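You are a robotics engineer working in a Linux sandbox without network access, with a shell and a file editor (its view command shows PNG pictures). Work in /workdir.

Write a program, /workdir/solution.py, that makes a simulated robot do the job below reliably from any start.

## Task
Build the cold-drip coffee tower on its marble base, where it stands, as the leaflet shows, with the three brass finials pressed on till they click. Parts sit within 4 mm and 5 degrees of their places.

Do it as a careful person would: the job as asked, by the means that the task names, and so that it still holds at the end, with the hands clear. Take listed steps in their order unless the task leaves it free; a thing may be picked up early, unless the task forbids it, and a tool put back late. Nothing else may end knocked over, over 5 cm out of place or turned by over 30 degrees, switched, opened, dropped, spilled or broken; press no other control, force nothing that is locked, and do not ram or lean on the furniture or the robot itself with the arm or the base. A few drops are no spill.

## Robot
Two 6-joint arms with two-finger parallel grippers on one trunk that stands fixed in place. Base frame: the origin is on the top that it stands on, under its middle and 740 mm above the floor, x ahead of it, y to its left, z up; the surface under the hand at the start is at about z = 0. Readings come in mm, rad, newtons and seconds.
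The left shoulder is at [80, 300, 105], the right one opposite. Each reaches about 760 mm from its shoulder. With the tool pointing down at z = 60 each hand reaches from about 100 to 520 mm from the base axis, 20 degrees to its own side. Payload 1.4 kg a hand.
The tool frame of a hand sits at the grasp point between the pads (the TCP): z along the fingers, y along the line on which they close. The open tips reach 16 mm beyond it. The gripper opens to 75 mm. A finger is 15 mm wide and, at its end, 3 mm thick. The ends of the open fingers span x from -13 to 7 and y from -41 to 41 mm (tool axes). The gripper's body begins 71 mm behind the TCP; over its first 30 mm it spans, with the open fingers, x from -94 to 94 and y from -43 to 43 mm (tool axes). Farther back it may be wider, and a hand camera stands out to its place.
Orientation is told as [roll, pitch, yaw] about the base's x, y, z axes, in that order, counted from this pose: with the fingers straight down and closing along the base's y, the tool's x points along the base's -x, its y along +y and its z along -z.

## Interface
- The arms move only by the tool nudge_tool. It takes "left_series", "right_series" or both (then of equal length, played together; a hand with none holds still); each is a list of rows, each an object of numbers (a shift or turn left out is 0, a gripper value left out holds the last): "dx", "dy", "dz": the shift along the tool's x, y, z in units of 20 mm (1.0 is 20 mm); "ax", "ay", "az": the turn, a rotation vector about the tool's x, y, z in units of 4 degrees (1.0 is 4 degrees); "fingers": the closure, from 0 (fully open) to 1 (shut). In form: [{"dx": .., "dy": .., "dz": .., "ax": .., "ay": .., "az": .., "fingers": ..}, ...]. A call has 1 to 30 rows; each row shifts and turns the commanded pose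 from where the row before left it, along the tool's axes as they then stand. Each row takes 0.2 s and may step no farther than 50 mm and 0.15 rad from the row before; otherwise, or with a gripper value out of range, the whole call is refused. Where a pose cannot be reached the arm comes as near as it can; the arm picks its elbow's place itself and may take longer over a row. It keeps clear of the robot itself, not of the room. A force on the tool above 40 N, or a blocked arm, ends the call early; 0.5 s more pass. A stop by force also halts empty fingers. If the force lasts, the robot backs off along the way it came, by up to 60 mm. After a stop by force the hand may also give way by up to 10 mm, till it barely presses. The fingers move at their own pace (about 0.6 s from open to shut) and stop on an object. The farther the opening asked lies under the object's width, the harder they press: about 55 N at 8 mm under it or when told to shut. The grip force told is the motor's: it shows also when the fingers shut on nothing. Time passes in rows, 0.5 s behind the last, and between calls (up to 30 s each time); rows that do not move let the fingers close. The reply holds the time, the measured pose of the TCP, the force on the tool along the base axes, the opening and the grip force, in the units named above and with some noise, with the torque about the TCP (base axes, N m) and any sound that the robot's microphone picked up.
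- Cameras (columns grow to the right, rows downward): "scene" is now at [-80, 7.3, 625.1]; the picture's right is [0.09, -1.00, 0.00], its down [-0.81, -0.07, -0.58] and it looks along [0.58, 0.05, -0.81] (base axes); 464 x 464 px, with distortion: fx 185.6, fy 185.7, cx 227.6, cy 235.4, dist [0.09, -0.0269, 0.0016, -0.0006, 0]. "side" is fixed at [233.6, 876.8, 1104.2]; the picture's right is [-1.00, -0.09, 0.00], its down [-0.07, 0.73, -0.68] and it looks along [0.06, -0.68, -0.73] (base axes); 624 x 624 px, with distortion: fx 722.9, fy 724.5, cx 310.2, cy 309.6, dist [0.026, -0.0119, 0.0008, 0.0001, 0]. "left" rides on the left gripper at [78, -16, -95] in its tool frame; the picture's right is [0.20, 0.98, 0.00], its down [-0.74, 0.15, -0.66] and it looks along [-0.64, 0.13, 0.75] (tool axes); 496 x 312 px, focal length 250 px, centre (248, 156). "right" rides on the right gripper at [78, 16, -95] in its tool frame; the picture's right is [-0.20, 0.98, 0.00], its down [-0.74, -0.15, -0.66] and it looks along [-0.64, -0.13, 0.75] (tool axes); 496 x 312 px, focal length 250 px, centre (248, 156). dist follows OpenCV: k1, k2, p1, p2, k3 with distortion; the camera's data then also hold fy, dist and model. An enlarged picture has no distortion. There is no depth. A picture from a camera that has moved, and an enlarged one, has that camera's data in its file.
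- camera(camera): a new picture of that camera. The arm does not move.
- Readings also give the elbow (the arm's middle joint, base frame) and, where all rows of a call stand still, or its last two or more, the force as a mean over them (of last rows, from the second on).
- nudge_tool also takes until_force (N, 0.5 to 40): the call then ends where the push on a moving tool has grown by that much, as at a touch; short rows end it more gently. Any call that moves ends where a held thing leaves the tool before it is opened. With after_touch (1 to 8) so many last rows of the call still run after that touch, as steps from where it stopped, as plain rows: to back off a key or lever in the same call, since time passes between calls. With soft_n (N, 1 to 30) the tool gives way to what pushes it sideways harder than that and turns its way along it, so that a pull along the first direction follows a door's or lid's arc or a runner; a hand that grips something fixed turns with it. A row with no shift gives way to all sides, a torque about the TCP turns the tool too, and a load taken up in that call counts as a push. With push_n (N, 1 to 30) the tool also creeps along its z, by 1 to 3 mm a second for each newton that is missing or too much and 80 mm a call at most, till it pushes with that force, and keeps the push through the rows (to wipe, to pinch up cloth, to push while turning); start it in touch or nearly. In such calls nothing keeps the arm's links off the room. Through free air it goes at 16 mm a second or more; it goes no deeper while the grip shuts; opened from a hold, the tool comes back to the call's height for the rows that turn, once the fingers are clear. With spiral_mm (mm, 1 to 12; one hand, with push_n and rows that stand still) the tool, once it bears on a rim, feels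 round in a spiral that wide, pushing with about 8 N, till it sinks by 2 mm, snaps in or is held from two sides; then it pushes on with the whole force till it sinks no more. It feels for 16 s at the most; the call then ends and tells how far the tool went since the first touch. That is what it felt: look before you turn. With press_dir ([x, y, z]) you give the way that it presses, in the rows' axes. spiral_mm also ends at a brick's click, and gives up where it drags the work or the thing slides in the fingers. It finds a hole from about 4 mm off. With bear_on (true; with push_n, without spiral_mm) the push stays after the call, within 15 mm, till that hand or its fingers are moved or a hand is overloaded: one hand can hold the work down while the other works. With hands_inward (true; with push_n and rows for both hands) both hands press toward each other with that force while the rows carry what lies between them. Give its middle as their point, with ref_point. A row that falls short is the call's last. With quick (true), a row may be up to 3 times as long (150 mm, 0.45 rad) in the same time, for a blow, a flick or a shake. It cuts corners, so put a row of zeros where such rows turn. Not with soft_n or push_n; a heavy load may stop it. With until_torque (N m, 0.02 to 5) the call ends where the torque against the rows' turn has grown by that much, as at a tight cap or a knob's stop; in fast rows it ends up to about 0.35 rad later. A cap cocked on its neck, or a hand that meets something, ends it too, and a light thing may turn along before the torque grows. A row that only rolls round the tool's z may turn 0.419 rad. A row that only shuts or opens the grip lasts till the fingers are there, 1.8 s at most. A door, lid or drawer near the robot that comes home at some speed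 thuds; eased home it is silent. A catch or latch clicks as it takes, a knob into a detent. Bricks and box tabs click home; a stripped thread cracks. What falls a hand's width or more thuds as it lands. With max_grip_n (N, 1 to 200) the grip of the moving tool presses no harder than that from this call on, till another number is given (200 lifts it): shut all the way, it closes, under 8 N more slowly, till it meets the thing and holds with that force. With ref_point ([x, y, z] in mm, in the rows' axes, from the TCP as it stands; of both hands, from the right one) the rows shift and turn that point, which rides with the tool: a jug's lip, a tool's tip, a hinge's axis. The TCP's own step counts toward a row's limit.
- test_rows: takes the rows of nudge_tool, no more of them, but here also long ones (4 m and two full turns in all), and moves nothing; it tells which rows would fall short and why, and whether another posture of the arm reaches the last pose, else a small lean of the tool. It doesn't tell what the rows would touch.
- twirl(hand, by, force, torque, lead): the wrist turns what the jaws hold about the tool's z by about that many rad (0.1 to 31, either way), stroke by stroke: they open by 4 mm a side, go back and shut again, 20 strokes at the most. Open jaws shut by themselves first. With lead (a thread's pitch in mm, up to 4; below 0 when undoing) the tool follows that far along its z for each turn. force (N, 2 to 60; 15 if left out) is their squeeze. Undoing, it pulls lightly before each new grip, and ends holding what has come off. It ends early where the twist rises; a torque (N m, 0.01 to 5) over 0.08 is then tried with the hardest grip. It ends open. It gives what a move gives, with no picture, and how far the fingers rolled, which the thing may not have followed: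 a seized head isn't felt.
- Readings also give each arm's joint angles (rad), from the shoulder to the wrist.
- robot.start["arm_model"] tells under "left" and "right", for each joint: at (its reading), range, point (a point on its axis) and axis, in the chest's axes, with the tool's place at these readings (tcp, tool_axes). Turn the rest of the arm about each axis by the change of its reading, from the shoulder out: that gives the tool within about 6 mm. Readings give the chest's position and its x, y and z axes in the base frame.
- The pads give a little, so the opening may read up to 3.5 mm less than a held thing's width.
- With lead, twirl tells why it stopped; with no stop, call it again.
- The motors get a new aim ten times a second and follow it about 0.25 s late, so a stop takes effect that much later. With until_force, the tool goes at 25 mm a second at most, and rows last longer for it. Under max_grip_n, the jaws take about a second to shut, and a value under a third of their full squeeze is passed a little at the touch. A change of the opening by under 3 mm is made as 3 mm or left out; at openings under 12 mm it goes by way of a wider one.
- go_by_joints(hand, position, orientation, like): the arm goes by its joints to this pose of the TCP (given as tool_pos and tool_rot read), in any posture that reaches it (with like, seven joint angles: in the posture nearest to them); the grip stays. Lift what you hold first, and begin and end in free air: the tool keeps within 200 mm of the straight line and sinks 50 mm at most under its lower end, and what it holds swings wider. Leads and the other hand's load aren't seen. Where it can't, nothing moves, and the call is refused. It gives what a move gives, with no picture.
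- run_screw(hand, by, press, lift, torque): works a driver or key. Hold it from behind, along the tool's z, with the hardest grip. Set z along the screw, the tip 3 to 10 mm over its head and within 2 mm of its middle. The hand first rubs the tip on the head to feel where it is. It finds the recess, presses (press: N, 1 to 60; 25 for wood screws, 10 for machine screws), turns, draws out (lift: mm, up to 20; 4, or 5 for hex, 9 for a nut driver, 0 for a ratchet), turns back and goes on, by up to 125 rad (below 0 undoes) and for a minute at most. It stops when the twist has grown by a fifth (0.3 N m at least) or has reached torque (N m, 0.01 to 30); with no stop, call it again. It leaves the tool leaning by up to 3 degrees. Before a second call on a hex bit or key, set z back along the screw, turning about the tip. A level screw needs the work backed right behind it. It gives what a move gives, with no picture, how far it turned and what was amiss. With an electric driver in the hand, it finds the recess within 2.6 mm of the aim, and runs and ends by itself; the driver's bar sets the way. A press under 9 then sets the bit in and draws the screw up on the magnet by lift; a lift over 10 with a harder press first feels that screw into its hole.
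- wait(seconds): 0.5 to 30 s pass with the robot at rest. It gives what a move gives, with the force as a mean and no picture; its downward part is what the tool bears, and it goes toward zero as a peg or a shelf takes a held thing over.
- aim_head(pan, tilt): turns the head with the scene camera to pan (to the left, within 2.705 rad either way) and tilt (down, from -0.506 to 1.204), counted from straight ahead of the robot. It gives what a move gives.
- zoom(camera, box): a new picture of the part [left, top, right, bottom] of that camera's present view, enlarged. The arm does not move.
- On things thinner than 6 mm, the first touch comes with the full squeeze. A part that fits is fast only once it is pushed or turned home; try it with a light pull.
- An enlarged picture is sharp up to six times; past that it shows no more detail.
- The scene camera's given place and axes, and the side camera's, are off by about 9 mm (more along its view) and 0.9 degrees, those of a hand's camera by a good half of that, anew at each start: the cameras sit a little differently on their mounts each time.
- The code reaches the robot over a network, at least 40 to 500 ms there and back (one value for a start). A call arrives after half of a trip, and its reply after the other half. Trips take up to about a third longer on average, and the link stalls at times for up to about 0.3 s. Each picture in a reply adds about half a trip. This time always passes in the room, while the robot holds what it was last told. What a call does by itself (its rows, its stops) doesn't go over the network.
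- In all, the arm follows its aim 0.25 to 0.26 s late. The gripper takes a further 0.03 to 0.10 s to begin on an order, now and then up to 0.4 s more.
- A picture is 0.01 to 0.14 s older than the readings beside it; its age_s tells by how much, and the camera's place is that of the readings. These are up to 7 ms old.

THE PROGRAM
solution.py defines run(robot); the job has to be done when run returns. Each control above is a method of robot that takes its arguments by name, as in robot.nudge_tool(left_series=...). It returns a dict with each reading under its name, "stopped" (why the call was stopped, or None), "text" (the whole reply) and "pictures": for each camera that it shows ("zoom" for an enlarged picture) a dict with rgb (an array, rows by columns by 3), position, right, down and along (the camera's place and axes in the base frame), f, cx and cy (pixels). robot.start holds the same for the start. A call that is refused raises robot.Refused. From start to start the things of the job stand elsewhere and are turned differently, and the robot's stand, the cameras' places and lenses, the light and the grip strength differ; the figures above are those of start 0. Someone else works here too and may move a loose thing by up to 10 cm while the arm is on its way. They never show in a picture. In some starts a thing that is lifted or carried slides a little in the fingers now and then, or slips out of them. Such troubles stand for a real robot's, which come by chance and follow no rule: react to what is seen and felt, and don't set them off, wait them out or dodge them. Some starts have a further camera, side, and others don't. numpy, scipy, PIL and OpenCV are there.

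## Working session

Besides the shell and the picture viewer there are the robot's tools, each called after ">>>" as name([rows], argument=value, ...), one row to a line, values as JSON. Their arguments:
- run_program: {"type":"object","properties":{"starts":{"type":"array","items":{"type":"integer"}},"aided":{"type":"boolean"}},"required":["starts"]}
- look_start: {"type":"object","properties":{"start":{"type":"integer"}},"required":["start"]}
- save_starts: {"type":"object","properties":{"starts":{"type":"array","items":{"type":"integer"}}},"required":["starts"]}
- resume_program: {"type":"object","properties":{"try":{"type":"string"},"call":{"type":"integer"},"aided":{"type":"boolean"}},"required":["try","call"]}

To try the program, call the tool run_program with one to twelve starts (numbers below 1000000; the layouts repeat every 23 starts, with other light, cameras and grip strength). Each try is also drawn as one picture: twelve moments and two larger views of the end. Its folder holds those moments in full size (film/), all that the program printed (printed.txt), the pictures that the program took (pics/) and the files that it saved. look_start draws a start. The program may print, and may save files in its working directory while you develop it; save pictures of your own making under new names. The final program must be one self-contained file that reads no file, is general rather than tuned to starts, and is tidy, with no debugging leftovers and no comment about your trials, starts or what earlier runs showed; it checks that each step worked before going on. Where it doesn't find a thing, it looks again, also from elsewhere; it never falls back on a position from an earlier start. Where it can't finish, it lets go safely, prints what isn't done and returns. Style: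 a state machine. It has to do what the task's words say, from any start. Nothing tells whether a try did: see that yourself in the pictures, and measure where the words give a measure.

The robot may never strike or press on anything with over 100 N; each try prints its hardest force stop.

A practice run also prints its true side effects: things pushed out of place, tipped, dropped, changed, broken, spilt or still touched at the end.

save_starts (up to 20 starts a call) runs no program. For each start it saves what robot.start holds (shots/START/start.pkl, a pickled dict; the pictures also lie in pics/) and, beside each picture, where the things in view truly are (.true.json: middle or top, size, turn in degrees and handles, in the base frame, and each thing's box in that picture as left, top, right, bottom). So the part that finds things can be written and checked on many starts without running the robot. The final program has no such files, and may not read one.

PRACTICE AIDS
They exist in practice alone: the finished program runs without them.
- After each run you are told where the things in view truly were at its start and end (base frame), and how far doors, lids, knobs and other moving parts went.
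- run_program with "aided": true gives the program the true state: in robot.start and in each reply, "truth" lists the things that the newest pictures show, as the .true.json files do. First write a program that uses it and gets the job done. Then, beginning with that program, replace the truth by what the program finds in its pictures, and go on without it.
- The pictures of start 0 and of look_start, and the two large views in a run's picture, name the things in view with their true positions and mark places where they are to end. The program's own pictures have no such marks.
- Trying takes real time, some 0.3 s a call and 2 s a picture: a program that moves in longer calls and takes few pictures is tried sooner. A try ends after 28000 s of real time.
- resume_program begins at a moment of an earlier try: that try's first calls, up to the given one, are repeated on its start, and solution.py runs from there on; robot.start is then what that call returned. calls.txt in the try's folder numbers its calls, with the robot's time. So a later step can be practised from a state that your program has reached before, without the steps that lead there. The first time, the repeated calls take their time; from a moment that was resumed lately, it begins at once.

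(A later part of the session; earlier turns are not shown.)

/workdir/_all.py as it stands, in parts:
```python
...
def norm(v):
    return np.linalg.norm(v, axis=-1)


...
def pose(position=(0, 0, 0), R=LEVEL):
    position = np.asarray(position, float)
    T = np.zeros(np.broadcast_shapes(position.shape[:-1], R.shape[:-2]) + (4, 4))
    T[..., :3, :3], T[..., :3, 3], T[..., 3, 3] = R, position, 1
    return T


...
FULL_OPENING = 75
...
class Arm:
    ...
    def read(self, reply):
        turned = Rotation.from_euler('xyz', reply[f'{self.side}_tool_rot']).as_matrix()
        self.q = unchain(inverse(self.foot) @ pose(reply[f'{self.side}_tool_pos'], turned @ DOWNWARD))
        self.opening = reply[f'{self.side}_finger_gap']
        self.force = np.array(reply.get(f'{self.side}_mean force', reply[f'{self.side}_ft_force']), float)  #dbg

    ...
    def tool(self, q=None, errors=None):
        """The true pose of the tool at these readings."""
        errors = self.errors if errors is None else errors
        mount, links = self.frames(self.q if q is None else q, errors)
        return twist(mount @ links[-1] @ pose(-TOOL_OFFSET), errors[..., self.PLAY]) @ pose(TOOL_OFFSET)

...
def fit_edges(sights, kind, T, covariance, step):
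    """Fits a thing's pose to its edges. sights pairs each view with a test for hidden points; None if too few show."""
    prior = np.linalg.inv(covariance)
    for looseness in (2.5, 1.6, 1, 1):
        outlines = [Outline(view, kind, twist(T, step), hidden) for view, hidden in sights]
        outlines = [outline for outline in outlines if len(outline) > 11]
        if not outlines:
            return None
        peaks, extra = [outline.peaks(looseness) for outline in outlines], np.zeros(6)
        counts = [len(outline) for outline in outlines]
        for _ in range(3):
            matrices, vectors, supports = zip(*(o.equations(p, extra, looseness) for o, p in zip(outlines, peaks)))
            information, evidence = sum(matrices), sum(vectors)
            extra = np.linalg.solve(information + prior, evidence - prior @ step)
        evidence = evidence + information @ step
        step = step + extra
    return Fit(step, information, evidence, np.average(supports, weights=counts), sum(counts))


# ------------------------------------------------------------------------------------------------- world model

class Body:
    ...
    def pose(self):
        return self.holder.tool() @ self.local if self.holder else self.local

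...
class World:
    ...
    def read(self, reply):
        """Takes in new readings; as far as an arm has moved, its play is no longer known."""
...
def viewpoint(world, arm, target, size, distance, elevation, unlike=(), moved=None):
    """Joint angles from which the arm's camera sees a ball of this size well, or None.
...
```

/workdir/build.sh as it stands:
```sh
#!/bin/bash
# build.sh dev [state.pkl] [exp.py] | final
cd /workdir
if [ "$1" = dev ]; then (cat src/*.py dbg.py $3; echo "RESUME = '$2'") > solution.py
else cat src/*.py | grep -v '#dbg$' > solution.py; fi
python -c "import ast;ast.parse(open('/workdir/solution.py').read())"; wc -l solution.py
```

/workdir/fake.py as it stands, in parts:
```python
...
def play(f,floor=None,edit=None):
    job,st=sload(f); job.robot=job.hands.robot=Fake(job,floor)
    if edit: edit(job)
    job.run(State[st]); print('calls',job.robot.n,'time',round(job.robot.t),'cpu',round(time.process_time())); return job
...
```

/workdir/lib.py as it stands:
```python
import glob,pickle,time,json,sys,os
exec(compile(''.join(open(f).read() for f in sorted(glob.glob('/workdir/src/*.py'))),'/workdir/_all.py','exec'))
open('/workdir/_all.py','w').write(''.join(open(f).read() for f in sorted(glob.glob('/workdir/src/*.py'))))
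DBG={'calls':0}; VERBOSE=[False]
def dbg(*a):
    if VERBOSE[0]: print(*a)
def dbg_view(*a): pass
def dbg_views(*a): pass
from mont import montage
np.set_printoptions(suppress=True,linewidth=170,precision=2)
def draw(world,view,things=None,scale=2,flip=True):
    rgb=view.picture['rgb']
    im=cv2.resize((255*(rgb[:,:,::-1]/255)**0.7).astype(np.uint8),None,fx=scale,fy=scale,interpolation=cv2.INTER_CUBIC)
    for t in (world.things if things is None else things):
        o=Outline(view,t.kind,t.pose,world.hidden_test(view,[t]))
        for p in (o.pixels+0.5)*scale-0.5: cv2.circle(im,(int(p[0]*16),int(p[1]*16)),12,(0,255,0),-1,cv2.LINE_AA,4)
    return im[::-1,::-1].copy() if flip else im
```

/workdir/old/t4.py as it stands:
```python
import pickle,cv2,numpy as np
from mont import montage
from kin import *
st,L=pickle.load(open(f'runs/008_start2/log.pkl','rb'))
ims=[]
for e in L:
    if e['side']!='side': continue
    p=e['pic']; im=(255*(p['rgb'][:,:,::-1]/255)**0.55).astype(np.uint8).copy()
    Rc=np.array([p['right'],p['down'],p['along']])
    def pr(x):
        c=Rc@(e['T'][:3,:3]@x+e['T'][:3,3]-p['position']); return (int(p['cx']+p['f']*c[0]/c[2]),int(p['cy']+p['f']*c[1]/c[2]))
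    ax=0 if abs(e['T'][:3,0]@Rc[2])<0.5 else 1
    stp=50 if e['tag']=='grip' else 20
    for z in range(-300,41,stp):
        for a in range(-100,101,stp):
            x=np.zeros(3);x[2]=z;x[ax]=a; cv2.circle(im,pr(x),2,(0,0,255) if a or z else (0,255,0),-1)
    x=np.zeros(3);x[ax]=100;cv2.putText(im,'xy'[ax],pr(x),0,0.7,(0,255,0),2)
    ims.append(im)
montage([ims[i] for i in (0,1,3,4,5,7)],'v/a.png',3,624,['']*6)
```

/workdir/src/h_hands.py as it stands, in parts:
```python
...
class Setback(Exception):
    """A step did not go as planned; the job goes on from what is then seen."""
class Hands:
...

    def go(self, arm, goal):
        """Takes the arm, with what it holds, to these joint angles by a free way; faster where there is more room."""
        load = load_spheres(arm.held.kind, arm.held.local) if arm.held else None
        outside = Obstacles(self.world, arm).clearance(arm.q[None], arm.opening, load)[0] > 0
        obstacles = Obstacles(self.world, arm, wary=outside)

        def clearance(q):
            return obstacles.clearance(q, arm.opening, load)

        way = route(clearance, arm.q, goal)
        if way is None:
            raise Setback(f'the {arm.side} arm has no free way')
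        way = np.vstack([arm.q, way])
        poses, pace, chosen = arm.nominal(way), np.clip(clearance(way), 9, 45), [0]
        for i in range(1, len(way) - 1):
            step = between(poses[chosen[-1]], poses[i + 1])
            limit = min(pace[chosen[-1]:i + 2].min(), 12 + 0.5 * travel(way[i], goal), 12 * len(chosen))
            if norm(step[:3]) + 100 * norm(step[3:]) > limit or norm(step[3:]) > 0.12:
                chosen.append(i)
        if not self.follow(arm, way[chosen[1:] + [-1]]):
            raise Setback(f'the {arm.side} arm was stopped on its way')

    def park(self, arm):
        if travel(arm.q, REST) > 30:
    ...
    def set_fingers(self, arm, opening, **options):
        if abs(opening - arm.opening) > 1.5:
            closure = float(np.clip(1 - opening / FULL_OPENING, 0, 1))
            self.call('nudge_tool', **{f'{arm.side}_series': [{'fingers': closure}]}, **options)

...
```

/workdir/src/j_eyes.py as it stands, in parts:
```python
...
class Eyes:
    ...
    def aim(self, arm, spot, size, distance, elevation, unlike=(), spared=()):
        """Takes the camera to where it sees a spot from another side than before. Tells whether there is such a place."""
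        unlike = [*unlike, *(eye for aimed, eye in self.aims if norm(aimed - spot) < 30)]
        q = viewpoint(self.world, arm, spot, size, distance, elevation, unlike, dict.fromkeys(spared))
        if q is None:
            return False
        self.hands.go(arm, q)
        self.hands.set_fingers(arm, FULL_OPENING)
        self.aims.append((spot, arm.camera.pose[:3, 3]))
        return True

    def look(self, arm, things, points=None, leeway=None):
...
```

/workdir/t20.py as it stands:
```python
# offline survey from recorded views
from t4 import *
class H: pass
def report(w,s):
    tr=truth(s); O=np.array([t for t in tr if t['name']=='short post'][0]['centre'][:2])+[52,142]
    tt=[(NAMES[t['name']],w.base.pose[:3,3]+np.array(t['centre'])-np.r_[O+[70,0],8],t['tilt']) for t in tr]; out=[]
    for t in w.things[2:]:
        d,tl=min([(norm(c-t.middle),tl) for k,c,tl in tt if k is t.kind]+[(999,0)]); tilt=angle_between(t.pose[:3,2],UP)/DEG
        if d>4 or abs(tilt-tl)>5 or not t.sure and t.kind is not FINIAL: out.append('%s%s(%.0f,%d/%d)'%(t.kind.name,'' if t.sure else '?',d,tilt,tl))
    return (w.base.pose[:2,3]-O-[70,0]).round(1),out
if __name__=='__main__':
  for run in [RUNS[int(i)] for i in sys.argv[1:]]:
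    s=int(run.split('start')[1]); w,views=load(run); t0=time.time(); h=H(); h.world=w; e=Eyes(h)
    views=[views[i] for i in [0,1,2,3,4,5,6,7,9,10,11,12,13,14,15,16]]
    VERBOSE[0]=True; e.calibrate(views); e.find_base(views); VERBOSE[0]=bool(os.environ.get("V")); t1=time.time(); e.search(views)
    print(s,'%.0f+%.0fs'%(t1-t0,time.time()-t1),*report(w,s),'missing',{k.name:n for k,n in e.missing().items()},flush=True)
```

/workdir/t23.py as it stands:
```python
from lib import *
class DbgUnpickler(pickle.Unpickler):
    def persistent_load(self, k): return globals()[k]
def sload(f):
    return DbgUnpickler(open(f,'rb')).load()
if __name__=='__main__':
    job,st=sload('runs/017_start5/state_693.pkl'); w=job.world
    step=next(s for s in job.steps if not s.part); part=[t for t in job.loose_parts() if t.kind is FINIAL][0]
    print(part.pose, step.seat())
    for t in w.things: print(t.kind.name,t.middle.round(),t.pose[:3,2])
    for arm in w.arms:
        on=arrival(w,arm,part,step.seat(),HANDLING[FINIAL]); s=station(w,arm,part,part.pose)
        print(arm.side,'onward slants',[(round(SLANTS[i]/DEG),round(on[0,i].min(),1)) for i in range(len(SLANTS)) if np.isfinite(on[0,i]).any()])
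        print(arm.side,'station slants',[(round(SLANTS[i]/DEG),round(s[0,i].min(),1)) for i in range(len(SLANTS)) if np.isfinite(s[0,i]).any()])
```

```bash
cd /workdir; python - <<'EOF'
def sub(f,a,b):
    s=open(f).read(); assert s.count(a)==1,(f,a,s.count(a)); open(f,'w').write(s.replace(a,b))
h='src/h_hands.py'
sub(h,'''    def go(self, arm, goal):
        """Takes the arm, with what it holds, to these joint angles by a free way; faster where there is more room."""
''','''    def go(self, arm, goal):
        if not self.try_to_go(arm, goal):
            raise Setback(f'the {arm.side} arm has no free way')

    def try_to_go(self, arm, goal):
        """Takes the arm, with what it holds, to these joint angles; it goes faster where there is more room.

        Tells whether there was a free way.
        """
''')
sub(h,'''        if way is None:
            raise Setback(f'the {arm.side} arm has no free way')
''','''        if way is None:
            return False
''')
sub(h,'''            raise Setback(f'the {arm.side} arm was stopped on its way')
''','''            raise Setback(f'the {arm.side} arm was stopped on its way')
        return True
''')
sub('src/j_eyes.py','''        unlike = [*unlike, *(eye for aimed, eye in self.aims if norm(aimed - spot) < 30)]
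        q = viewpoint(self.world, arm, spot, size, distance, elevation, unlike, dict.fromkeys(spared))
        if q is None:
            return False
        self.hands.go(arm, q)
        self.hands.set_fingers(arm, FULL_OPENING)
        self.aims.append((spot, arm.camera.pose[:3, 3]))
        return True
''','''        for _ in range(3):
            earlier = [eye for aimed, eye in self.aims if norm(aimed - spot) < 30][-3:]
            q = viewpoint(self.world, arm, spot, size, distance, elevation, [*unlike, *earlier], dict.fromkeys(spared))
            if q is None:
                break
            self.aims.append((spot, (arm.tool(q) @ arm.camera.local)[:3, 3]))
            if self.hands.try_to_go(arm, q):
                self.hands.set_fingers(arm, FULL_OPENING)
                return True
        return False
''')
EOF
cat > t24.py <<'EOF'
exec(open('fake.py').read().split("if __name__=='__main__':\n    play")[0])
job=play('runs/017_start5/state_761.pkl',lambda s:0)
job=play('runs/017_start5/state_829.pkl',lambda s:17)
EOF
python t24.py 2>&1 | sort | uniq -c; python t20.py 2>&1 | tail -20; ./build.sh dev
```

```text
      1 Not done: lid
      1 The tower is built.
      1 calls 502 time 2623 cpu 38
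      1 calls 74 time 1624 cpu 5
     20 lid: the part is not in its place
2292 solution.py
```

```bash
cd /workdir; cat t20.py
```

```text
# offline survey from recorded views
from t4 import *
class H: pass
def report(w,s):
    tr=truth(s); O=np.array([t for t in tr if t['name']=='short post'][0]['centre'][:2])+[52,142]
    tt=[(NAMES[t['name']],w.base.pose[:3,3]+np.array(t['centre'])-np.r_[O+[70,0],8],t['tilt']) for t in tr]; out=[]
    for t in w.things[2:]:
        d,tl=min([(norm(c-t.middle),tl) for k,c,tl in tt if k is t.kind]+[(999,0)]); tilt=angle_between(t.pose[:3,2],UP)/DEG
        if d>4 or abs(tilt-tl)>5 or not t.sure and t.kind is not FINIAL: out.append('%s%s(%.0f,%d/%d)'%(t.kind.name,'' if t.sure else '?',d,tilt,tl))
    return (w.base.pose[:2,3]-O-[70,0]).round(1),out
if __name__=='__main__':
  for run in [RUNS[int(i)] for i in sys.argv[1:]]:
    s=int(run.split('start')[1]); w,views=load(run); t0=time.time(); h=H(); h.world=w; e=Eyes(h)
    views=[views[i] for i in [0,1,2,3,4,5,6,7,9,10,11,12,13,14,15,16]]
    VERBOSE[0]=True; e.calibrate(views); e.find_base(views); VERBOSE[0]=bool(os.environ.get("V")); t1=time.time(); e.search(views)
    print(s,'%.0f+%.0fs'%(t1-t0,time.time()-t1),*report(w,s),'missing',{k.name:n for k,n in e.missing().items()},flush=True)
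```

```bash
cd /workdir; (python t20.py 0 1 2 3 4 5 2>&1 | grep -v "^   " > /tmp/a.txt) & (python t20.py 6 7 8 9 10 11 12 2>&1 | grep -v "^   " > /tmp/b.txt); wait; cat /tmp/a.txt /tmp/b.txt
```

```text
4 14+44s [6.7 4.5] ['shelf?(2,0/0)', 'drip screen?(4,3/0)', 'finial?(220,82/84)'] missing {'filter disc': 1}
0 14+45s [4.9 0.1] ['lid(5,1/0)', 'filter disc(4,0/0)', 'drip screen?(4,4/0)', 'finial?(278,81/84)'] missing {}
1 13+48s [ 3.8 -0.4] ['lid(7,1/0)', 'drip screen?(6,4/0)', 'finial?(81,83/84)'] missing {}
13 15+48s [-4.   6.5] ['water tank(4,0/0)', 'lid(7,1/0)', 'filter disc(5,0/0)', 'drip screen?(7,2/0)', 'finial?(231,81/84)'] missing {}
15 14+42s [-1.2 -0.6] ['shelf?(2,0/0)', 'drip screen?(3,3/0)', 'finial?(165,81/180)'] missing {}
18 11+38s [ 5.1 -0.8] ['lid(5,1/0)', 'filter disc?(4,0/0)', 'drip screen?(3,9/0)', 'finial?(121,81/85)'] missing {}
20 14+45s [-0.2  2.2] ['drip screen?(5,3/0)', 'finial?(259,83/84)'] missing {}
21 12+46s [-1.2  0.2] ['shelf?(2,0/0)', 'filter disc(5,14/15)', 'drip screen?(3,6/0)', 'finial?(96,83/84)'] missing {}
3 14+47s [-6.6  5.3] ['lid(4,1/0)', 'drip screen?(5,6/0)', 'finial?(117,83/84)'] missing {}
32 14+46s [-9.   2.5] ['filter disc?(7,21/22)', 'drip screen(4,1/0)', 'finial?(223,81/84)'] missing {}
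5 15+42s [-3.1 -0. ] ['lid(4,1/0)', 'filter disc?(3,14/16)', 'drip screen?(6,6/0)', 'finial?(192,82/84)', 'finial?(5,80/84)'] missing {}
6 12+40s [-6.9 -3.1] ['water tank?(5,90/90)', 'drip screen?(5,2/0)', 'finial?(127,83/84)'] missing {}
7 9+40s [-10.9  -1.3] ['drip screen?(4,1/0)', 'finial?(77,84/84)'] missing {}
```

```bash
cd /workdir; cp -r src old/src_5
```

```text
(no output)
```

>>> run_program(starts=[23,24,26,27,29,30,31,36,38,41,43,44])

```text
start 23: the program ran to its end; ended at 2337 s after 1112 calls; force stops 0; side effects: none; picture: runs/018_start23/film.png
truly, at the start (base frame, mm): long post middle [308.0, 192.0, 79.0], turned -90.0 degrees; short post middle [308.0, -92.0, 71.0], turned -90.0 degrees; long post middle [362.0, 192.0, 79.0], turned -90.0 degrees; short post middle [362.0, -92.0, 71.0], turned -90.0 degrees; long post middle [416.0, 192.0, 79.0], turned -90.0 degrees; short post middle [416.0, -92.0, 71.0], turned -90.0 degrees; round shelf middle [360.0, 322.0, 25.0], turned -90.0 degrees; round shelf middle [360.0, -222.0, 25.0], turned -90.0 degrees; carafe middle [508.0, 210.0, 54.0], turned -90.0 degrees; brew cup middle [508.0, 305.0, 59.0], turned -90.0 degrees; water tank middle [508.0, -110.0, 68.0], turned -90.0 degrees; filter disc middle [494.0, 381.0, 32.0], turned -47.0 degrees; drip screen middle [508.0, -288.0, 19.0], turned -90.0 degrees; tank lid middle [632.0, -222.0, 17.0], turned 76.0 degrees; brass finial middle [237.0, 236.0, 11.0], turned 116.0 degrees; brass finial middle [242.0, 112.0, 11.0], turned 6.0 degrees
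truly, at the end (base frame, mm): long post middle [492.0, 50.0, 99.0], turned -89.0 degrees; short post middle [492.0, 50.0, 221.0], turned -76.0 degrees; long post middle [399.0, -3.0, 99.0], turned -119.0 degrees; short post middle [400.0, 103.0, 221.0], turned -75.0 degrees; long post middle [399.0, 103.0, 99.0], turned -106.0 degrees; short post middle [399.0, -3.0, 221.0], turned -60.0 degrees; round shelf middle [430.0, 50.0, 153.0], turned -90.0 degrees; round shelf middle [430.0, 50.0, 268.0], turned -90.0 degrees; carafe middle [428.0, 49.0, 74.0], turned -60.0 degrees; brew cup middle [431.0, 49.0, 171.0], turned -120.0 degrees; water tank middle [431.0, 51.0, 295.0], turned -57.0 degrees; filter disc middle [431.0, 48.0, 186.0], turned -91.0 degrees; drip screen middle [431.0, 50.0, 222.0], turned 15.0 degrees; tank lid middle [508.0, -110.0, 62.0], turned 106.0 degrees; brass finial middle [492.0, 50.0, 286.0], turned 117.0 degrees; brass finial middle [400.0, 103.0, 286.0], turned 102.0 degrees
upper shelf: the part does not go into its place
upper shelf: the part does not go into its place
upper shelf: the part does not go into its place
upper shelf: the part does not go into its place
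finial 3: the left arm has no free way
lid: the left arm was stopped on its way
lid: the left arm was stopped on its way
lid: the right arm was stopped on its way
Not done: lid

start 24: the program ran to its end; ended at 1882 s after 938 calls; force stops 0; side effects: none; picture: runs/018_start24/film.png
truly, at the start (base frame, mm): long post middle [308.0, 92.0, 79.0], turned -90.0 degrees; short post middle [308.0, -192.0, 71.0], turned -90.0 degrees; long post middle [362.0, 92.0, 79.0], turned -90.0 degrees; short post middle [362.0, -192.0, 71.0], turned -90.0 degrees; long post middle [416.0, 92.0, 79.0], turned -90.0 degrees; short post middle [416.0, -192.0, 71.0], turned -90.0 degrees; round shelf middle [360.0, 222.0, 25.0], turned -90.0 degrees; round shelf middle [360.0, -322.0, 25.0], turned -90.0 degrees; carafe middle [501.0, 97.0, 54.0], turned -80.0 degrees; brew cup middle [508.0, 205.0, 59.0], turned -90.0 degrees; water tank middle [508.0, -210.0, 68.0], turned -90.0 degrees; filter disc middle [513.0, 329.0, 30.0], turned 81.0 degrees; drip screen middle [508.0, -388.0, 19.0], turned -90.0 degrees; tank lid middle [636.0, -363.0, 17.0], turned 141.0 degrees; brass finial middle [226.0, 83.0, 11.0], turned -128.0 degrees; brass finial middle [252.0, -66.0, 11.0], turned 20.0 degrees
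truly, at the end (base frame, mm): long post middle [492.0, -50.0, 99.0], turned -120.0 degrees; short post middle [493.0, -50.0, 221.0], turned -75.0 degrees; long post middle [399.0, -104.0, 99.0], turned -90.0 degrees; short post middle [399.0, 4.0, 221.0], turned -85.0 degrees; long post middle [399.0, 4.0, 99.0], turned -121.0 degrees; short post middle [400.0, -104.0, 221.0], turned -81.0 degrees; round shelf middle [430.0, -50.0, 268.0], turned -90.0 degrees; round shelf middle [430.0, -50.0, 153.0], turned -90.0 degrees; carafe middle [432.0, -50.0, 74.0], turned -129.0 degrees; brew cup middle [431.0, -50.0, 171.0], turned -126.0 degrees; water tank middle [431.0, -49.0, 295.0], turned -68.0 degrees; drip screen middle [431.0, -49.0, 222.0], turned 0.0 degrees; tank lid middle [431.0, -49.0, 359.0], turned -174.0 degrees; brass finial middle [399.0, 4.0, 286.0], turned 169.0 degrees; brass finial middle [400.0, -104.0, 286.0], turned 163.0 degrees; brass finial middle [493.0, -50.0, 286.0], turned -103.0 degrees
survey: the left arm was stopped on its way
survey: the left arm was stopped on its way
survey: the left arm was stopped on its way
survey: the left arm was stopped on its way
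The tower is built.

start 26: the program ran to its end; ended at 1481 s after 803 calls; force stops 0; side effects: none; picture: runs/018_start26/film.png
truly, at the start (base frame, mm): long post middle [308.0, 142.0, 79.0], turned -90.0 degrees; short post middle [308.0, -142.0, 71.0], turned -90.0 degrees; long post middle [362.0, 142.0, 79.0], turned -90.0 degrees; short post middle [362.0, -142.0, 71.0], turned -90.0 degrees; long post middle [416.0, 142.0, 79.0], turned -90.0 degrees; short post middle [416.0, -142.0, 71.0], turned -90.0 degrees; round shelf middle [360.0, 272.0, 25.0], turned -90.0 degrees; round shelf middle [360.0, -272.0, 25.0], turned -90.0 degrees; carafe middle [486.0, 168.0, 54.0], turned -180.0 degrees; brew cup middle [504.0, 334.0, 53.0], turned 17.0 degrees; water tank middle [508.0, -160.0, 68.0], turned -90.0 degrees; filter disc middle [572.0, 52.0, 29.0], turned -91.0 degrees; drip screen middle [486.0, -333.0, 19.0], turned -85.0 degrees; tank lid middle [532.0, -243.0, 25.0], turned 109.0 degrees; brass finial middle [242.0, 67.0, 11.0], turned 179.0 degrees; brass finial middle [236.0, 131.0, 11.0], turned -71.0 degrees
truly, at the end (base frame, mm): long post middle [492.0, 0.0, 99.0], turned -91.0 degrees; short post middle [492.0, 1.0, 221.0], turned -60.0 degrees; long post middle [399.0, -53.0, 99.0], turned -151.0 degrees; short post middle [399.0, 54.0, 221.0], turned -91.0 degrees; long post middle [399.0, 54.0, 99.0], turned -105.0 degrees; short post middle [399.0, -53.0, 221.0], turned -58.0 degrees; round shelf middle [430.0, 0.0, 153.0], turned -90.0 degrees; round shelf middle [431.0, 1.0, 268.0], turned -90.0 degrees; carafe middle [429.0, -1.0, 74.0], turned -150.0 degrees; brew cup middle [430.0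, 0.0, 171.0], turned -31.0 degrees; water tank middle [432.0, 1.0, 295.0], turned -63.0 degrees; filter disc middle [430.0, 0.0, 186.0], turned -106.0 degrees; drip screen middle [430.0, 0.0, 222.0], turned 20.0 degrees; tank lid middle [432.0, 1.0, 359.0], turned 172.0 degrees; brass finial middle [399.0, 54.0, 286.0], turned -180.0 degrees; brass finial middle [399.0, -53.0, 286.0], turned -105.0 degrees
long post 2: the right arm has no free way
The tower is built.

start 27: the program ran to its end; ended at 1789 s after 865 calls; force stops 0; side effects: none; picture: runs/018_start27/film.png
truly, at the start (base frame, mm): long post middle [258.0, 242.0, 79.0], turned -90.0 degrees; short post middle [258.0, -42.0, 71.0], turned -90.0 degrees; long post middle [324.0, 234.0, 79.0], turned -89.0 degrees; short post middle [312.0, -42.0, 71.0], turned -90.0 degrees; long post middle [366.0, 242.0, 79.0], turned -90.0 degrees; short post middle [366.0, -42.0, 71.0], turned -90.0 degrees; round shelf middle [310.0, 372.0, 25.0], turned -90.0 degrees; round shelf middle [310.0, -172.0, 25.0], turned -90.0 degrees; carafe middle [458.0, 260.0, 54.0], turned -90.0 degrees; brew cup middle [458.0, 355.0, 59.0], turned -90.0 degrees; water tank middle [458.0, -60.0, 68.0], turned -90.0 degrees; filter disc middle [480.0, 457.0, 32.0], turned -29.0 degrees; drip screen middle [458.0, -238.0, 19.0], turned -90.0 degrees; tank lid middle [480.0, -143.0, 25.0], turned 24.0 degrees; brass finial middle [206.0, 270.0, 11.0], turned 10.0 degrees; brass finial middle [183.0, 115.0, 11.0], turned -55.0 degrees
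truly, at the end (base frame, mm): long post middle [349.0, 47.0, 99.0], turned -122.0 degrees; short post middle [441.0, 100.0, 221.0], turned -75.0 degrees; long post middle [442.0, 100.0, 99.0], turned -103.0 degrees; short post middle [349.0, 153.0, 221.0], turned -90.0 degrees; long post middle [349.0, 153.0, 99.0], turned -120.0 degrees; short post middle [349.0, 47.0, 221.0], turned -60.0 degrees; round shelf middle [380.0, 100.0, 153.0], turned -90.0 degrees; round shelf middle [379.0, 100.0, 268.0], turned -90.0 degrees; carafe middle [379.0, 99.0, 74.0], turned -62.0 degrees; brew cup middle [381.0, 99.0, 171.0], turned -134.0 degrees; water tank middle [378.0, 101.0, 295.0], turned -60.0 degrees; filter disc middle [381.0, 100.0, 186.0], turned -74.0 degrees; drip screen middle [381.0, 100.0, 222.0], turned 15.0 degrees; tank lid middle [379.0, 101.0, 359.0], turned 10.0 degrees; brass finial middle [349.0, 46.0, 286.0], turned -139.0 degrees; brass finial middle [441.0, 100.0, 286.0], turned -75.0 degrees
carafe: the part is not where it was
The tower is built.

start 29: the program ran to its end; ended at 1368 s after 831 calls; force stops 0; side effects: none; picture: runs/018_start29/film.png
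truly, at the start (base frame, mm): long post middle [308.0, 142.0, 79.0], turned -90.0 degrees; short post middle [308.0, -142.0, 71.0], turned -90.0 degrees; long post middle [362.0, 142.0, 79.0], turned -90.0 degrees; short post middle [362.0, -142.0, 71.0], turned -90.0 degrees; long post middle [416.0, 142.0, 79.0], turned -90.0 degrees; short post middle [416.0, -142.0, 71.0], turned -90.0 degrees; round shelf middle [360.0, 272.0, 25.0], turned -90.0 degrees; round shelf middle [357.0, -273.0, 25.0], turned -91.0 degrees; carafe middle [508.0, 160.0, 54.0], turned -90.0 degrees; brew cup middle [508.0, 255.0, 59.0], turned -90.0 degrees; water tank middle [479.0, -265.0, 36.0], turned -16.0 degrees; filter disc middle [504.0, 365.0, 32.0], turned 6.0 degrees; drip screen middle [508.0, -338.0, 19.0], turned -90.0 degrees; tank lid middle [574.0, -236.0, 21.0], turned 169.0 degrees; brass finial middle [301.0, 56.0, 21.0], turned 90.0 degrees; brass finial middle [250.0, 24.0, 11.0], turned 39.0 degrees
truly, at the end (base frame, mm): long post middle [492.0, 0.0, 99.0], turned -90.0 degrees; short post middle [492.0, 0.0, 221.0], turned -75.0 degrees; long post middle [399.0, -54.0, 99.0], turned -88.0 degrees; short post middle [400.0, 53.0, 221.0], turned -90.0 degrees; long post middle [399.0, 53.0, 99.0], turned -121.0 degrees; short post middle [399.0, -54.0, 221.0], turned -59.0 degrees; round shelf middle [430.0, 0.0, 153.0], turned -90.0 degrees; round shelf middle [431.0, 0.0, 268.0], turned -90.0 degrees; carafe middle [430.0, -1.0, 74.0], turned -61.0 degrees; brew cup middle [431.0, -1.0, 171.0], turned -137.0 degrees; water tank middle [432.0, 0.0, 295.0], turned 155.0 degrees; filter disc middle [431.0, -1.0, 186.0], turned -39.0 degrees; drip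 screen middle [430.0, 0.0, 222.0], turned 0.0 degrees; tank lid middle [432.0, 1.0, 359.0], turned -146.0 degrees; brass finial middle [400.0, 53.0, 286.0], turned 106.0 degrees; brass finial middle [399.0, -54.0, 286.0], turned -176.0 degrees
lower shelf: the part does not go into its place
drip screen: no grasp serves
The tower is built.

start 30: the program ran to its end; ended at 1426 s after 805 calls; force stops 0; side effects: none; picture: runs/018_start30/film.png
truly, at the start (base frame, mm): long post middle [308.0, 142.0, 79.0], turned -90.0 degrees; short post middle [308.0, -142.0, 71.0], turned -90.0 degrees; long post middle [362.0, 142.0, 79.0], turned -90.0 degrees; short post middle [362.0, -142.0, 71.0], turned -90.0 degrees; long post middle [416.0, 142.0, 79.0], turned -90.0 degrees; short post middle [416.0, -142.0, 71.0], turned -90.0 degrees; round shelf middle [360.0, 272.0, 25.0], turned -90.0 degrees; round shelf middle [360.0, -272.0, 25.0], turned -90.0 degrees; carafe middle [508.0, 160.0, 54.0], turned -90.0 degrees; brew cup middle [564.0, 65.0, 45.0], turned 171.0 degrees; water tank middle [508.0, -160.0, 68.0], turned -90.0 degrees; filter disc middle [552.0, 342.0, 32.0], turned -60.0 degrees; drip screen middle [508.0, -338.0, 19.0], turned -90.0 degrees; tank lid middle [494.0, -253.0, 25.0], turned 25.0 degrees; brass finial middle [224.0, 183.0, 11.0], turned -13.0 degrees; brass finial middle [239.0, 2.0, 11.0], turned -175.0 degrees
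truly, at the end (base frame, mm): long post middle [492.0, 0.0, 99.0], turned -90.0 degrees; short post middle [492.0, 1.0, 221.0], turned -76.0 degrees; long post middle [399.0, -53.0, 99.0], turned -150.0 degrees; short post middle [399.0, 54.0, 221.0], turned -92.0 degrees; long post middle [399.0, 54.0, 99.0], turned -107.0 degrees; short post middle [399.0, -53.0, 221.0], turned -60.0 degrees; round shelf middle [430.0, 0.0, 153.0], turned -90.0 degrees; round shelf middle [429.0, 0.0, 268.0], turned -90.0 degrees; carafe middle [431.0, -2.0, 74.0], turned -61.0 degrees; brew cup middle [430.0, 0.0, 171.0], turned -175.0 degrees; water tank middle [430.0, 0.0, 295.0], turned -59.0 degrees; tank lid middle [430.0, 0.0, 359.0], turned 56.0 degrees; brass finial middle [399.0, -53.0, 286.0], turned -98.0 degrees; brass finial middle [399.0, 54.0, 286.0], turned 179.0 degrees; brass finial middle [492.0, 1.0, 286.0], turned 89.0 degrees; marble base middle [430.0, 0.0, 24.0], turned -90.0 degrees
The tower is built.

start 31: the program ran to its end; ended at 1638 s after 822 calls; force stops 0; side effects: none; picture: runs/018_start31/film.png
truly, at the start (base frame, mm): long post middle [308.0, 92.0, 79.0], turned -90.0 degrees; short post middle [308.0, -192.0, 71.0], turned -90.0 degrees; long post middle [362.0, 92.0, 79.0], turned -90.0 degrees; short post middle [362.0, -192.0, 71.0], turned -90.0 degrees; long post middle [416.0, 92.0, 79.0], turned -90.0 degrees; short post middle [416.0, -192.0, 71.0], turned -90.0 degrees; round shelf middle [360.0, 222.0, 25.0], turned -90.0 degrees; round shelf middle [360.0, -322.0, 25.0], turned -90.0 degrees; carafe middle [508.0, 110.0, 54.0], turned -90.0 degrees; brew cup middle [508.0, 205.0, 59.0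], turned -90.0 degrees; water tank middle [508.0, -210.0, 68.0], turned -90.0 degrees; filter disc middle [488.0, 317.0, 32.0], turned 42.0 degrees; drip screen middle [508.0, -388.0, 19.0], turned -90.0 degrees; tank lid middle [541.0, -303.0, 25.0], turned 143.0 degrees; brass finial middle [187.0, 88.0, 11.0], turned 132.0 degrees; brass finial middle [253.0, 69.0, 11.0], turned -165.0 degrees
truly, at the end (base frame, mm): long post middle [492.0, -50.0, 99.0], turned -104.0 degrees; short post middle [492.0, -50.0, 221.0], turned -76.0 degrees; long post middle [399.0, -104.0, 99.0], turned -149.0 degrees; short post middle [399.0, 4.0, 221.0], turned -90.0 degrees; long post middle [399.0, 4.0, 99.0], turned -121.0 degrees; short post middle [399.0, -103.0, 221.0], turned -74.0 degrees; round shelf middle [430.0, -50.0, 268.0], turned -90.0 degrees; round shelf middle [430.0, -50.0, 153.0], turned -90.0 degrees; carafe middle [430.0, -51.0, 74.0], turned -59.0 degrees; brew cup middle [431.0, -51.0, 171.0], turned -124.0 degrees; water tank middle [431.0, -50.0, 295.0], turned -70.0 degrees; filter disc middle [431.0, -51.0, 186.0], turned 11.0 degrees; drip screen middle [431.0, -50.0, 222.0], turned 0.0 degrees; tank lid middle [432.0, -50.0, 359.0], turned -173.0 degrees; brass finial middle [493.0, -50.0, 287.0], turned 102.0 degrees; brass finial middle [399.0, 4.0, 286.0], turned 179.0 degrees
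finial 1: the part does not go into its place
The tower is built.

start 36: the program ran to its end; ended at 2115 s after 1074 calls; force stops 0; side effects: none; picture: runs/018_start36/film.png
truly, at the start (base frame, mm): long post middle [308.0, 192.0, 79.0], turned -90.0 degrees; short post middle [308.0, -92.0, 71.0], turned -90.0 degrees; long post middle [362.0, 192.0, 79.0], turned -90.0 degrees; short post middle [362.0, -92.0, 71.0], turned -90.0 degrees; long post middle [416.0, 192.0, 79.0], turned -90.0 degrees; short post middle [416.0, -92.0, 71.0], turned -90.0 degrees; round shelf middle [360.0, 322.0, 25.0], turned -90.0 degrees; round shelf middle [360.0, -222.0, 25.0], turned -90.0 degrees; carafe middle [508.0, 210.0, 54.0], turned -90.0 degrees; brew cup middle [508.0, 305.0, 59.0], turned -90.0 degrees; water tank middle [508.0, -110.0, 68.0], turned -90.0 degrees; filter disc middle [498.0, 412.0, 32.0], turned 72.0 degrees; drip screen middle [508.0, -288.0, 19.0], turned -90.0 degrees; tank lid middle [627.0, -211.0, 17.0], turned 12.0 degrees; brass finial middle [223.0, 226.0, 11.0], turned -63.0 degrees; brass finial middle [241.0, 167.0, 11.0], turned -21.0 degrees
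truly, at the end (base frame, mm): long post middle [492.0, 50.0, 99.0], turned -107.0 degrees; short post middle [492.0, 50.0, 221.0], turned -74.0 degrees; long post middle [399.0, -4.0, 99.0], turned -83.0 degrees; short post middle [399.0, 104.0, 221.0], turned -55.0 degrees; long post middle [399.0, 104.0, 99.0], turned -105.0 degrees; short post middle [398.0, -3.0, 221.0], turned -57.0 degrees; round shelf middle [430.0, 50.0, 153.0], turned -90.0 degrees; round shelf middle [430.0, 50.0, 268.0], turned -91.0 degrees; carafe middle [430.0, 49.0, 74.0], turned -75.0 degrees; brew cup middle [431.0, 50.0, 171.0], turned -119.0 degrees; water tank middle [430.0, 51.0, 295.0], turned -63.0 degrees; filter disc middle [431.0, 49.0, 186.0], turned 26.0 degrees; drip screen middle [430.0, 51.0, 222.0], turned 15.0 degrees; tank lid middle [509.0, -110.0, 61.0], turned 27.0 degrees; brass finial middle [399.0, 104.0, 286.0], turned 108.0 degrees; brass finial middle [398.0, -3.0, 286.0], turned -75.0 degrees
short post 2: the left arm was stopped on its way
short post 2: the part has slipped out of the fingers
short post 3: the part does not go into its place
finial 1: the left arm was stopped on its way
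finial 1: the part has slipped out of the fingers
lid: no grasp serves
lid: no grasp serves
lid: no grasp serves
lid: no grasp serves
Not done: lid

start 38: the program ran to its end; ended at 1887 s after 888 calls; force stops 0; side effects: none; picture: runs/018_start38/film.png
truly, at the start (base frame, mm): long post middle [308.0, 192.0, 79.0], turned -90.0 degrees; short post middle [308.0, -92.0, 71.0], turned -90.0 degrees; long post middle [362.0, 192.0, 79.0], turned -90.0 degrees; short post middle [362.0, -92.0, 71.0], turned -90.0 degrees; long post middle [416.0, 192.0, 79.0], turned -90.0 degrees; short post middle [416.0, -92.0, 71.0], turned -90.0 degrees; round shelf middle [360.0, 322.0, 25.0], turned -90.0 degrees; round shelf middle [360.0, -222.0, 25.0], turned -90.0 degrees; carafe middle [512.0, 192.0, 54.0], turned 165.0 degrees; brew cup middle [508.0, 305.0, 59.0], turned -90.0 degrees; water tank middle [508.0, -110.0, 68.0], turned -90.0 degrees; filter disc middle [530.0, 417.0, 32.0], turned -163.0 degrees; drip screen middle [489.0, -282.0, 19.0], turned 10.0 degrees; tank lid middle [550.0, -195.0, 25.0], turned -105.0 degrees; brass finial middle [231.0, 278.0, 11.0], turned 129.0 degrees; brass finial middle [267.0, 165.0, 13.0], turned 135.0 degrees
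truly, at the end (base frame, mm): long post middle [492.0, 50.0, 99.0], turned -107.0 degrees; short post middle [493.0, 50.0, 221.0], turned -90.0 degrees; long post middle [399.0, -4.0, 99.0], turned -91.0 degrees; short post middle [399.0, 104.0, 221.0], turned -89.0 degrees; long post middle [399.0, 104.0, 99.0], turned -91.0 degrees; short post middle [400.0, -4.0, 221.0], turned -57.0 degrees; round shelf middle [430.0, 50.0, 153.0], turned -90.0 degrees; round shelf middle [431.0, 50.0, 268.0], turned -90.0 degrees; carafe middle [429.0, 49.0, 74.0], turned -165.0 degrees; brew cup middle [431.0, 49.0, 171.0], turned -119.0 degrees; water tank middle [430.0, 50.0, 295.0], turned -57.0 degrees; filter disc middle [431.0, 48.0, 186.0], turned 153.0 degrees; drip screen middle [431.0, 49.0, 222.0], turned 115.0 degrees; tank lid middle [430.0, 49.0, 359.0], turned -105.0 degrees; brass finial middle [399.0, 104.0, 286.0], turned 65.0 degrees; brass finial middle [400.0, -4.0, 286.0], turned -109.0 degrees
finial 1: the left arm was stopped on its way
finial 1: the part has slipped out of the fingers
finial 1: the right arm was stopped on its way
finial 1: the part has slipped out of the fingers
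The tower is built.

start 41: the program ran to its end; ended at 2641 s after 1430 calls; force stops 0; side effects: none; picture: runs/018_start41/film.png
truly, at the start (base frame, mm): long post middle [258.0, 242.0, 79.0], turned -90.0 degrees; short post middle [258.0, -42.0, 71.0], turned -90.0 degrees; long post middle [324.0, 234.0, 79.0], turned -89.0 degrees; short post middle [312.0, -42.0, 71.0], turned -90.0 degrees; long post middle [366.0, 242.0, 79.0], turned -90.0 degrees; short post middle [366.0, -42.0, 71.0], turned -90.0 degrees; round shelf middle [310.0, 372.0, 25.0], turned -90.0 degrees; round shelf middle [310.0, -172.0, 25.0], turned -90.0 degrees; carafe middle [458.0, 260.0, 54.0], turned -90.0 degrees; brew cup middle [458.0, 355.0, 59.0], turned -90.0 degrees; water tank middle [458.0, -60.0, 68.0], turned -90.0 degrees; filter disc middle [472.0, 456.0, 32.0], turned -124.0 degrees; drip screen middle [456.0, -182.0, 19.0], turned -178.0 degrees; tank lid middle [580.0, -151.0, 17.0], turned 132.0 degrees; brass finial middle [180.0, 208.0, 11.0], turned -153.0 degrees; brass finial middle [185.0, 168.0, 11.0], turned 17.0 degrees
truly, at the end (base frame, mm): long post middle [342.0, 63.0, 99.0], turned -129.0 degrees; short post middle [442.0, 101.0, 221.0], turned -91.0 degrees; long post middle [442.0, 101.0, 99.0], turned -115.0 degrees; short post middle [364.0, 173.0, 222.0], turned -102.0 degrees; long post middle [360.0, 169.0, 99.0], turned -116.0 degrees; short post middle [337.0, 76.0, 221.0], turned -73.0 degrees; round shelf middle [381.0, 111.0, 153.0], turned -100.0 degrees; round shelf middle [382.0, 117.0, 269.0], turned -107.0 degrees; carafe middle [381.0, 110.0, 74.0], turned -100.0 degrees; brew cup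 middle [381.0, 112.0, 171.0], turned -130.0 degrees; water tank middle [382.0, 117.0, 295.0], turned -81.0 degrees; filter disc middle [380.0, 113.0, 186.0], turned 2.0 degrees; drip screen middle [381.0, 113.0, 222.0], turned -142.0 degrees; tank lid middle [458.0, -60.0, 62.0], turned 147.0 degrees; brass finial middle [369.0, 178.0, 288.0], turned 108.0 degrees; brass finial middle [337.0, 75.0, 287.0], turned -27.0 degrees
survey: the left arm was stopped on its way
survey: the left arm was stopped on its way
filter disc: the part sits askew
filter disc: the part sits askew
filter disc: the part sits askew
filter disc: the part sits askew
filter disc: the part sits askew
filter disc: the part sits askew
drip screen: the right arm has no free way
finial 1: the part does not go into its place
lid: no grasp serves
lid: the left arm was stopped on its way
lid: the left arm was stopped on its way
Not done: lid

start 43: the program ran to its end; ended at 1439 s after 807 calls; force stops 0; side effects: none; picture: runs/018_start43/film.png
truly, at the start (base frame, mm): long post middle [308.0, 142.0, 79.0], turned -90.0 degrees; short post middle [308.0, -142.0, 71.0], turned -90.0 degrees; long post middle [362.0, 142.0, 79.0], turned -90.0 degrees; short post middle [362.0, -142.0, 71.0], turned -90.0 degrees; long post middle [416.0, 142.0, 79.0], turned -90.0 degrees; short post middle [416.0, -142.0, 71.0], turned -90.0 degrees; round shelf middle [360.0, 272.0, 25.0], turned -90.0 degrees; round shelf middle [360.0, -272.0, 25.0], turned -90.0 degrees; carafe middle [508.0, 160.0, 54.0], turned -90.0 degrees; brew cup middle [508.0, 255.0, 59.0], turned -90.0 degrees; water tank middle [508.0, -160.0, 68.0], turned -90.0 degrees; filter disc middle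 [534.0, 339.0, 32.0], turned 171.0 degrees; drip screen middle [508.0, -338.0, 19.0], turned -90.0 degrees; tank lid middle [575.0, -255.0, 21.0], turned 167.0 degrees; brass finial middle [209.0, 143.0, 11.0], turned 96.0 degrees; brass finial middle [192.0, 80.0, 11.0], turned 162.0 degrees
truly, at the end (base frame, mm): long post middle [492.0, 0.0, 99.0], turned -89.0 degrees; short post middle [492.0, -1.0, 221.0], turned -75.0 degrees; long post middle [399.0, -54.0, 99.0], turned -89.0 degrees; short post middle [400.0, 53.0, 221.0], turned -89.0 degrees; long post middle [399.0, 53.0, 99.0], turned -105.0 degrees; short post middle [399.0, -54.0, 221.0], turned -60.0 degrees; round shelf middle [430.0, 0.0, 153.0], turned -90.0 degrees; round shelf middle [430.0, -1.0, 268.0], turned -90.0 degrees; carafe middle [428.0, -1.0, 74.0], turned -60.0 degrees; brew cup middle [431.0, 0.0, 171.0], turned -121.0 degrees; water tank middle [430.0, 0.0, 295.0], turned -58.0 degrees; filter disc middle [430.0, -1.0, 186.0], turned 125.0 degrees; drip screen middle [431.0, 0.0, 222.0], turned 15.0 degrees; tank lid middle [430.0, 0.0, 359.0], turned -147.0 degrees; brass finial middle [400.0, 53.0, 286.0], turned -167.0 degrees; brass finial middle [492.0, 0.0, 286.0], turned -134.0 degrees
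The tower is built.

start 44: the program ran to its end; ended at 2253 s after 1023 calls; force stops 0; side effects: none; picture: runs/018_start44/film.png
truly, at the start (base frame, mm): long post middle [258.0, 242.0, 79.0], turned -90.0 degrees; short post middle [258.0, -42.0, 71.0], turned -90.0 degrees; long post middle [324.0, 234.0, 79.0], turned -89.0 degrees; short post middle [312.0, -42.0, 71.0], turned -90.0 degrees; long post middle [366.0, 242.0, 79.0], turned -90.0 degrees; short post middle [366.0, -42.0, 71.0], turned -90.0 degrees; round shelf middle [310.0, 372.0, 25.0], turned -90.0 degrees; round shelf middle [310.0, -172.0, 25.0], turned -90.0 degrees; carafe middle [458.0, 260.0, 54.0], turned -90.0 degrees; brew cup middle [511.0, 394.0, 45.0], turned -155.0 degrees; water tank middle [458.0, -60.0, 68.0], turned -90.0 degrees; filter disc middle [498.0, 486.0, 29.0], turned -147.0 degrees; drip screen middle [458.0, -238.0, 19.0], turned -90.0 degrees; tank lid middle [457.0, -149.0, 25.0], turned -90.0 degrees; brass finial middle [200.0, 225.0, 11.0], turned 30.0 degrees; brass finial middle [240.0, 124.0, 19.0], turned -41.0 degrees
truly, at the end (base frame, mm): long post middle [356.0, 39.0, 100.0], turned -126.0 degrees; short post middle [130.0, -162.0, 11.0], turned 0.0 degrees; long post middle [449.0, 93.0, 99.0], turned -96.0 degrees; long post middle [354.0, 148.0, 99.0], turned -90.0 degrees; short post middle [402.0, -101.0, 18.0], turned 158.0 degrees; round shelf middle [130.0, -115.0, 75.0], turned 0.0 degrees; round shelf middle [394.0, 86.0, 161.0], turned -90.0 degrees; carafe middle [380.0, 98.0, 74.0], turned -103.0 degrees; brew cup middle [397.0, 82.0, 178.0], turned 152.0 degrees; water tank middle [458.0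, -60.0, 68.0], turned -90.0 degrees; filter disc middle [399.0, 78.0, 192.0], turned 148.0 degrees; drip screen middle [402.0, 74.0, 228.0], turned 14.0 degrees; tank lid middle [457.0, -149.0, 25.0], turned -90.0 degrees; brass finial middle [198.0, 227.0, 11.0], turned 92.0 degrees; brass finial middle [130.0, -96.0, 13.0], turned 2.0 degrees; brass finial middle [180.0, -6.0, 11.0], turned -154.0 degrees
carafe: the left arm was stopped on its way
carafe: the part has slipped out of the fingers
short post 1: the part does not go into its place
finial 1: the left hand was stopped
finial 1: the left arm was stopped on its way
finial 2: the left hand was stopped
finial 2: the part does not go into its place
finial 2: the part does not go into its place
finial 2: the part does not go into its place
finial 2: the part does not go into its place
finial 2: the part does not go into its place
finial 2: the part does not go into its place
finial 2: the finial does not click
Not done: finial 2, finial 3, water tank, lid
```

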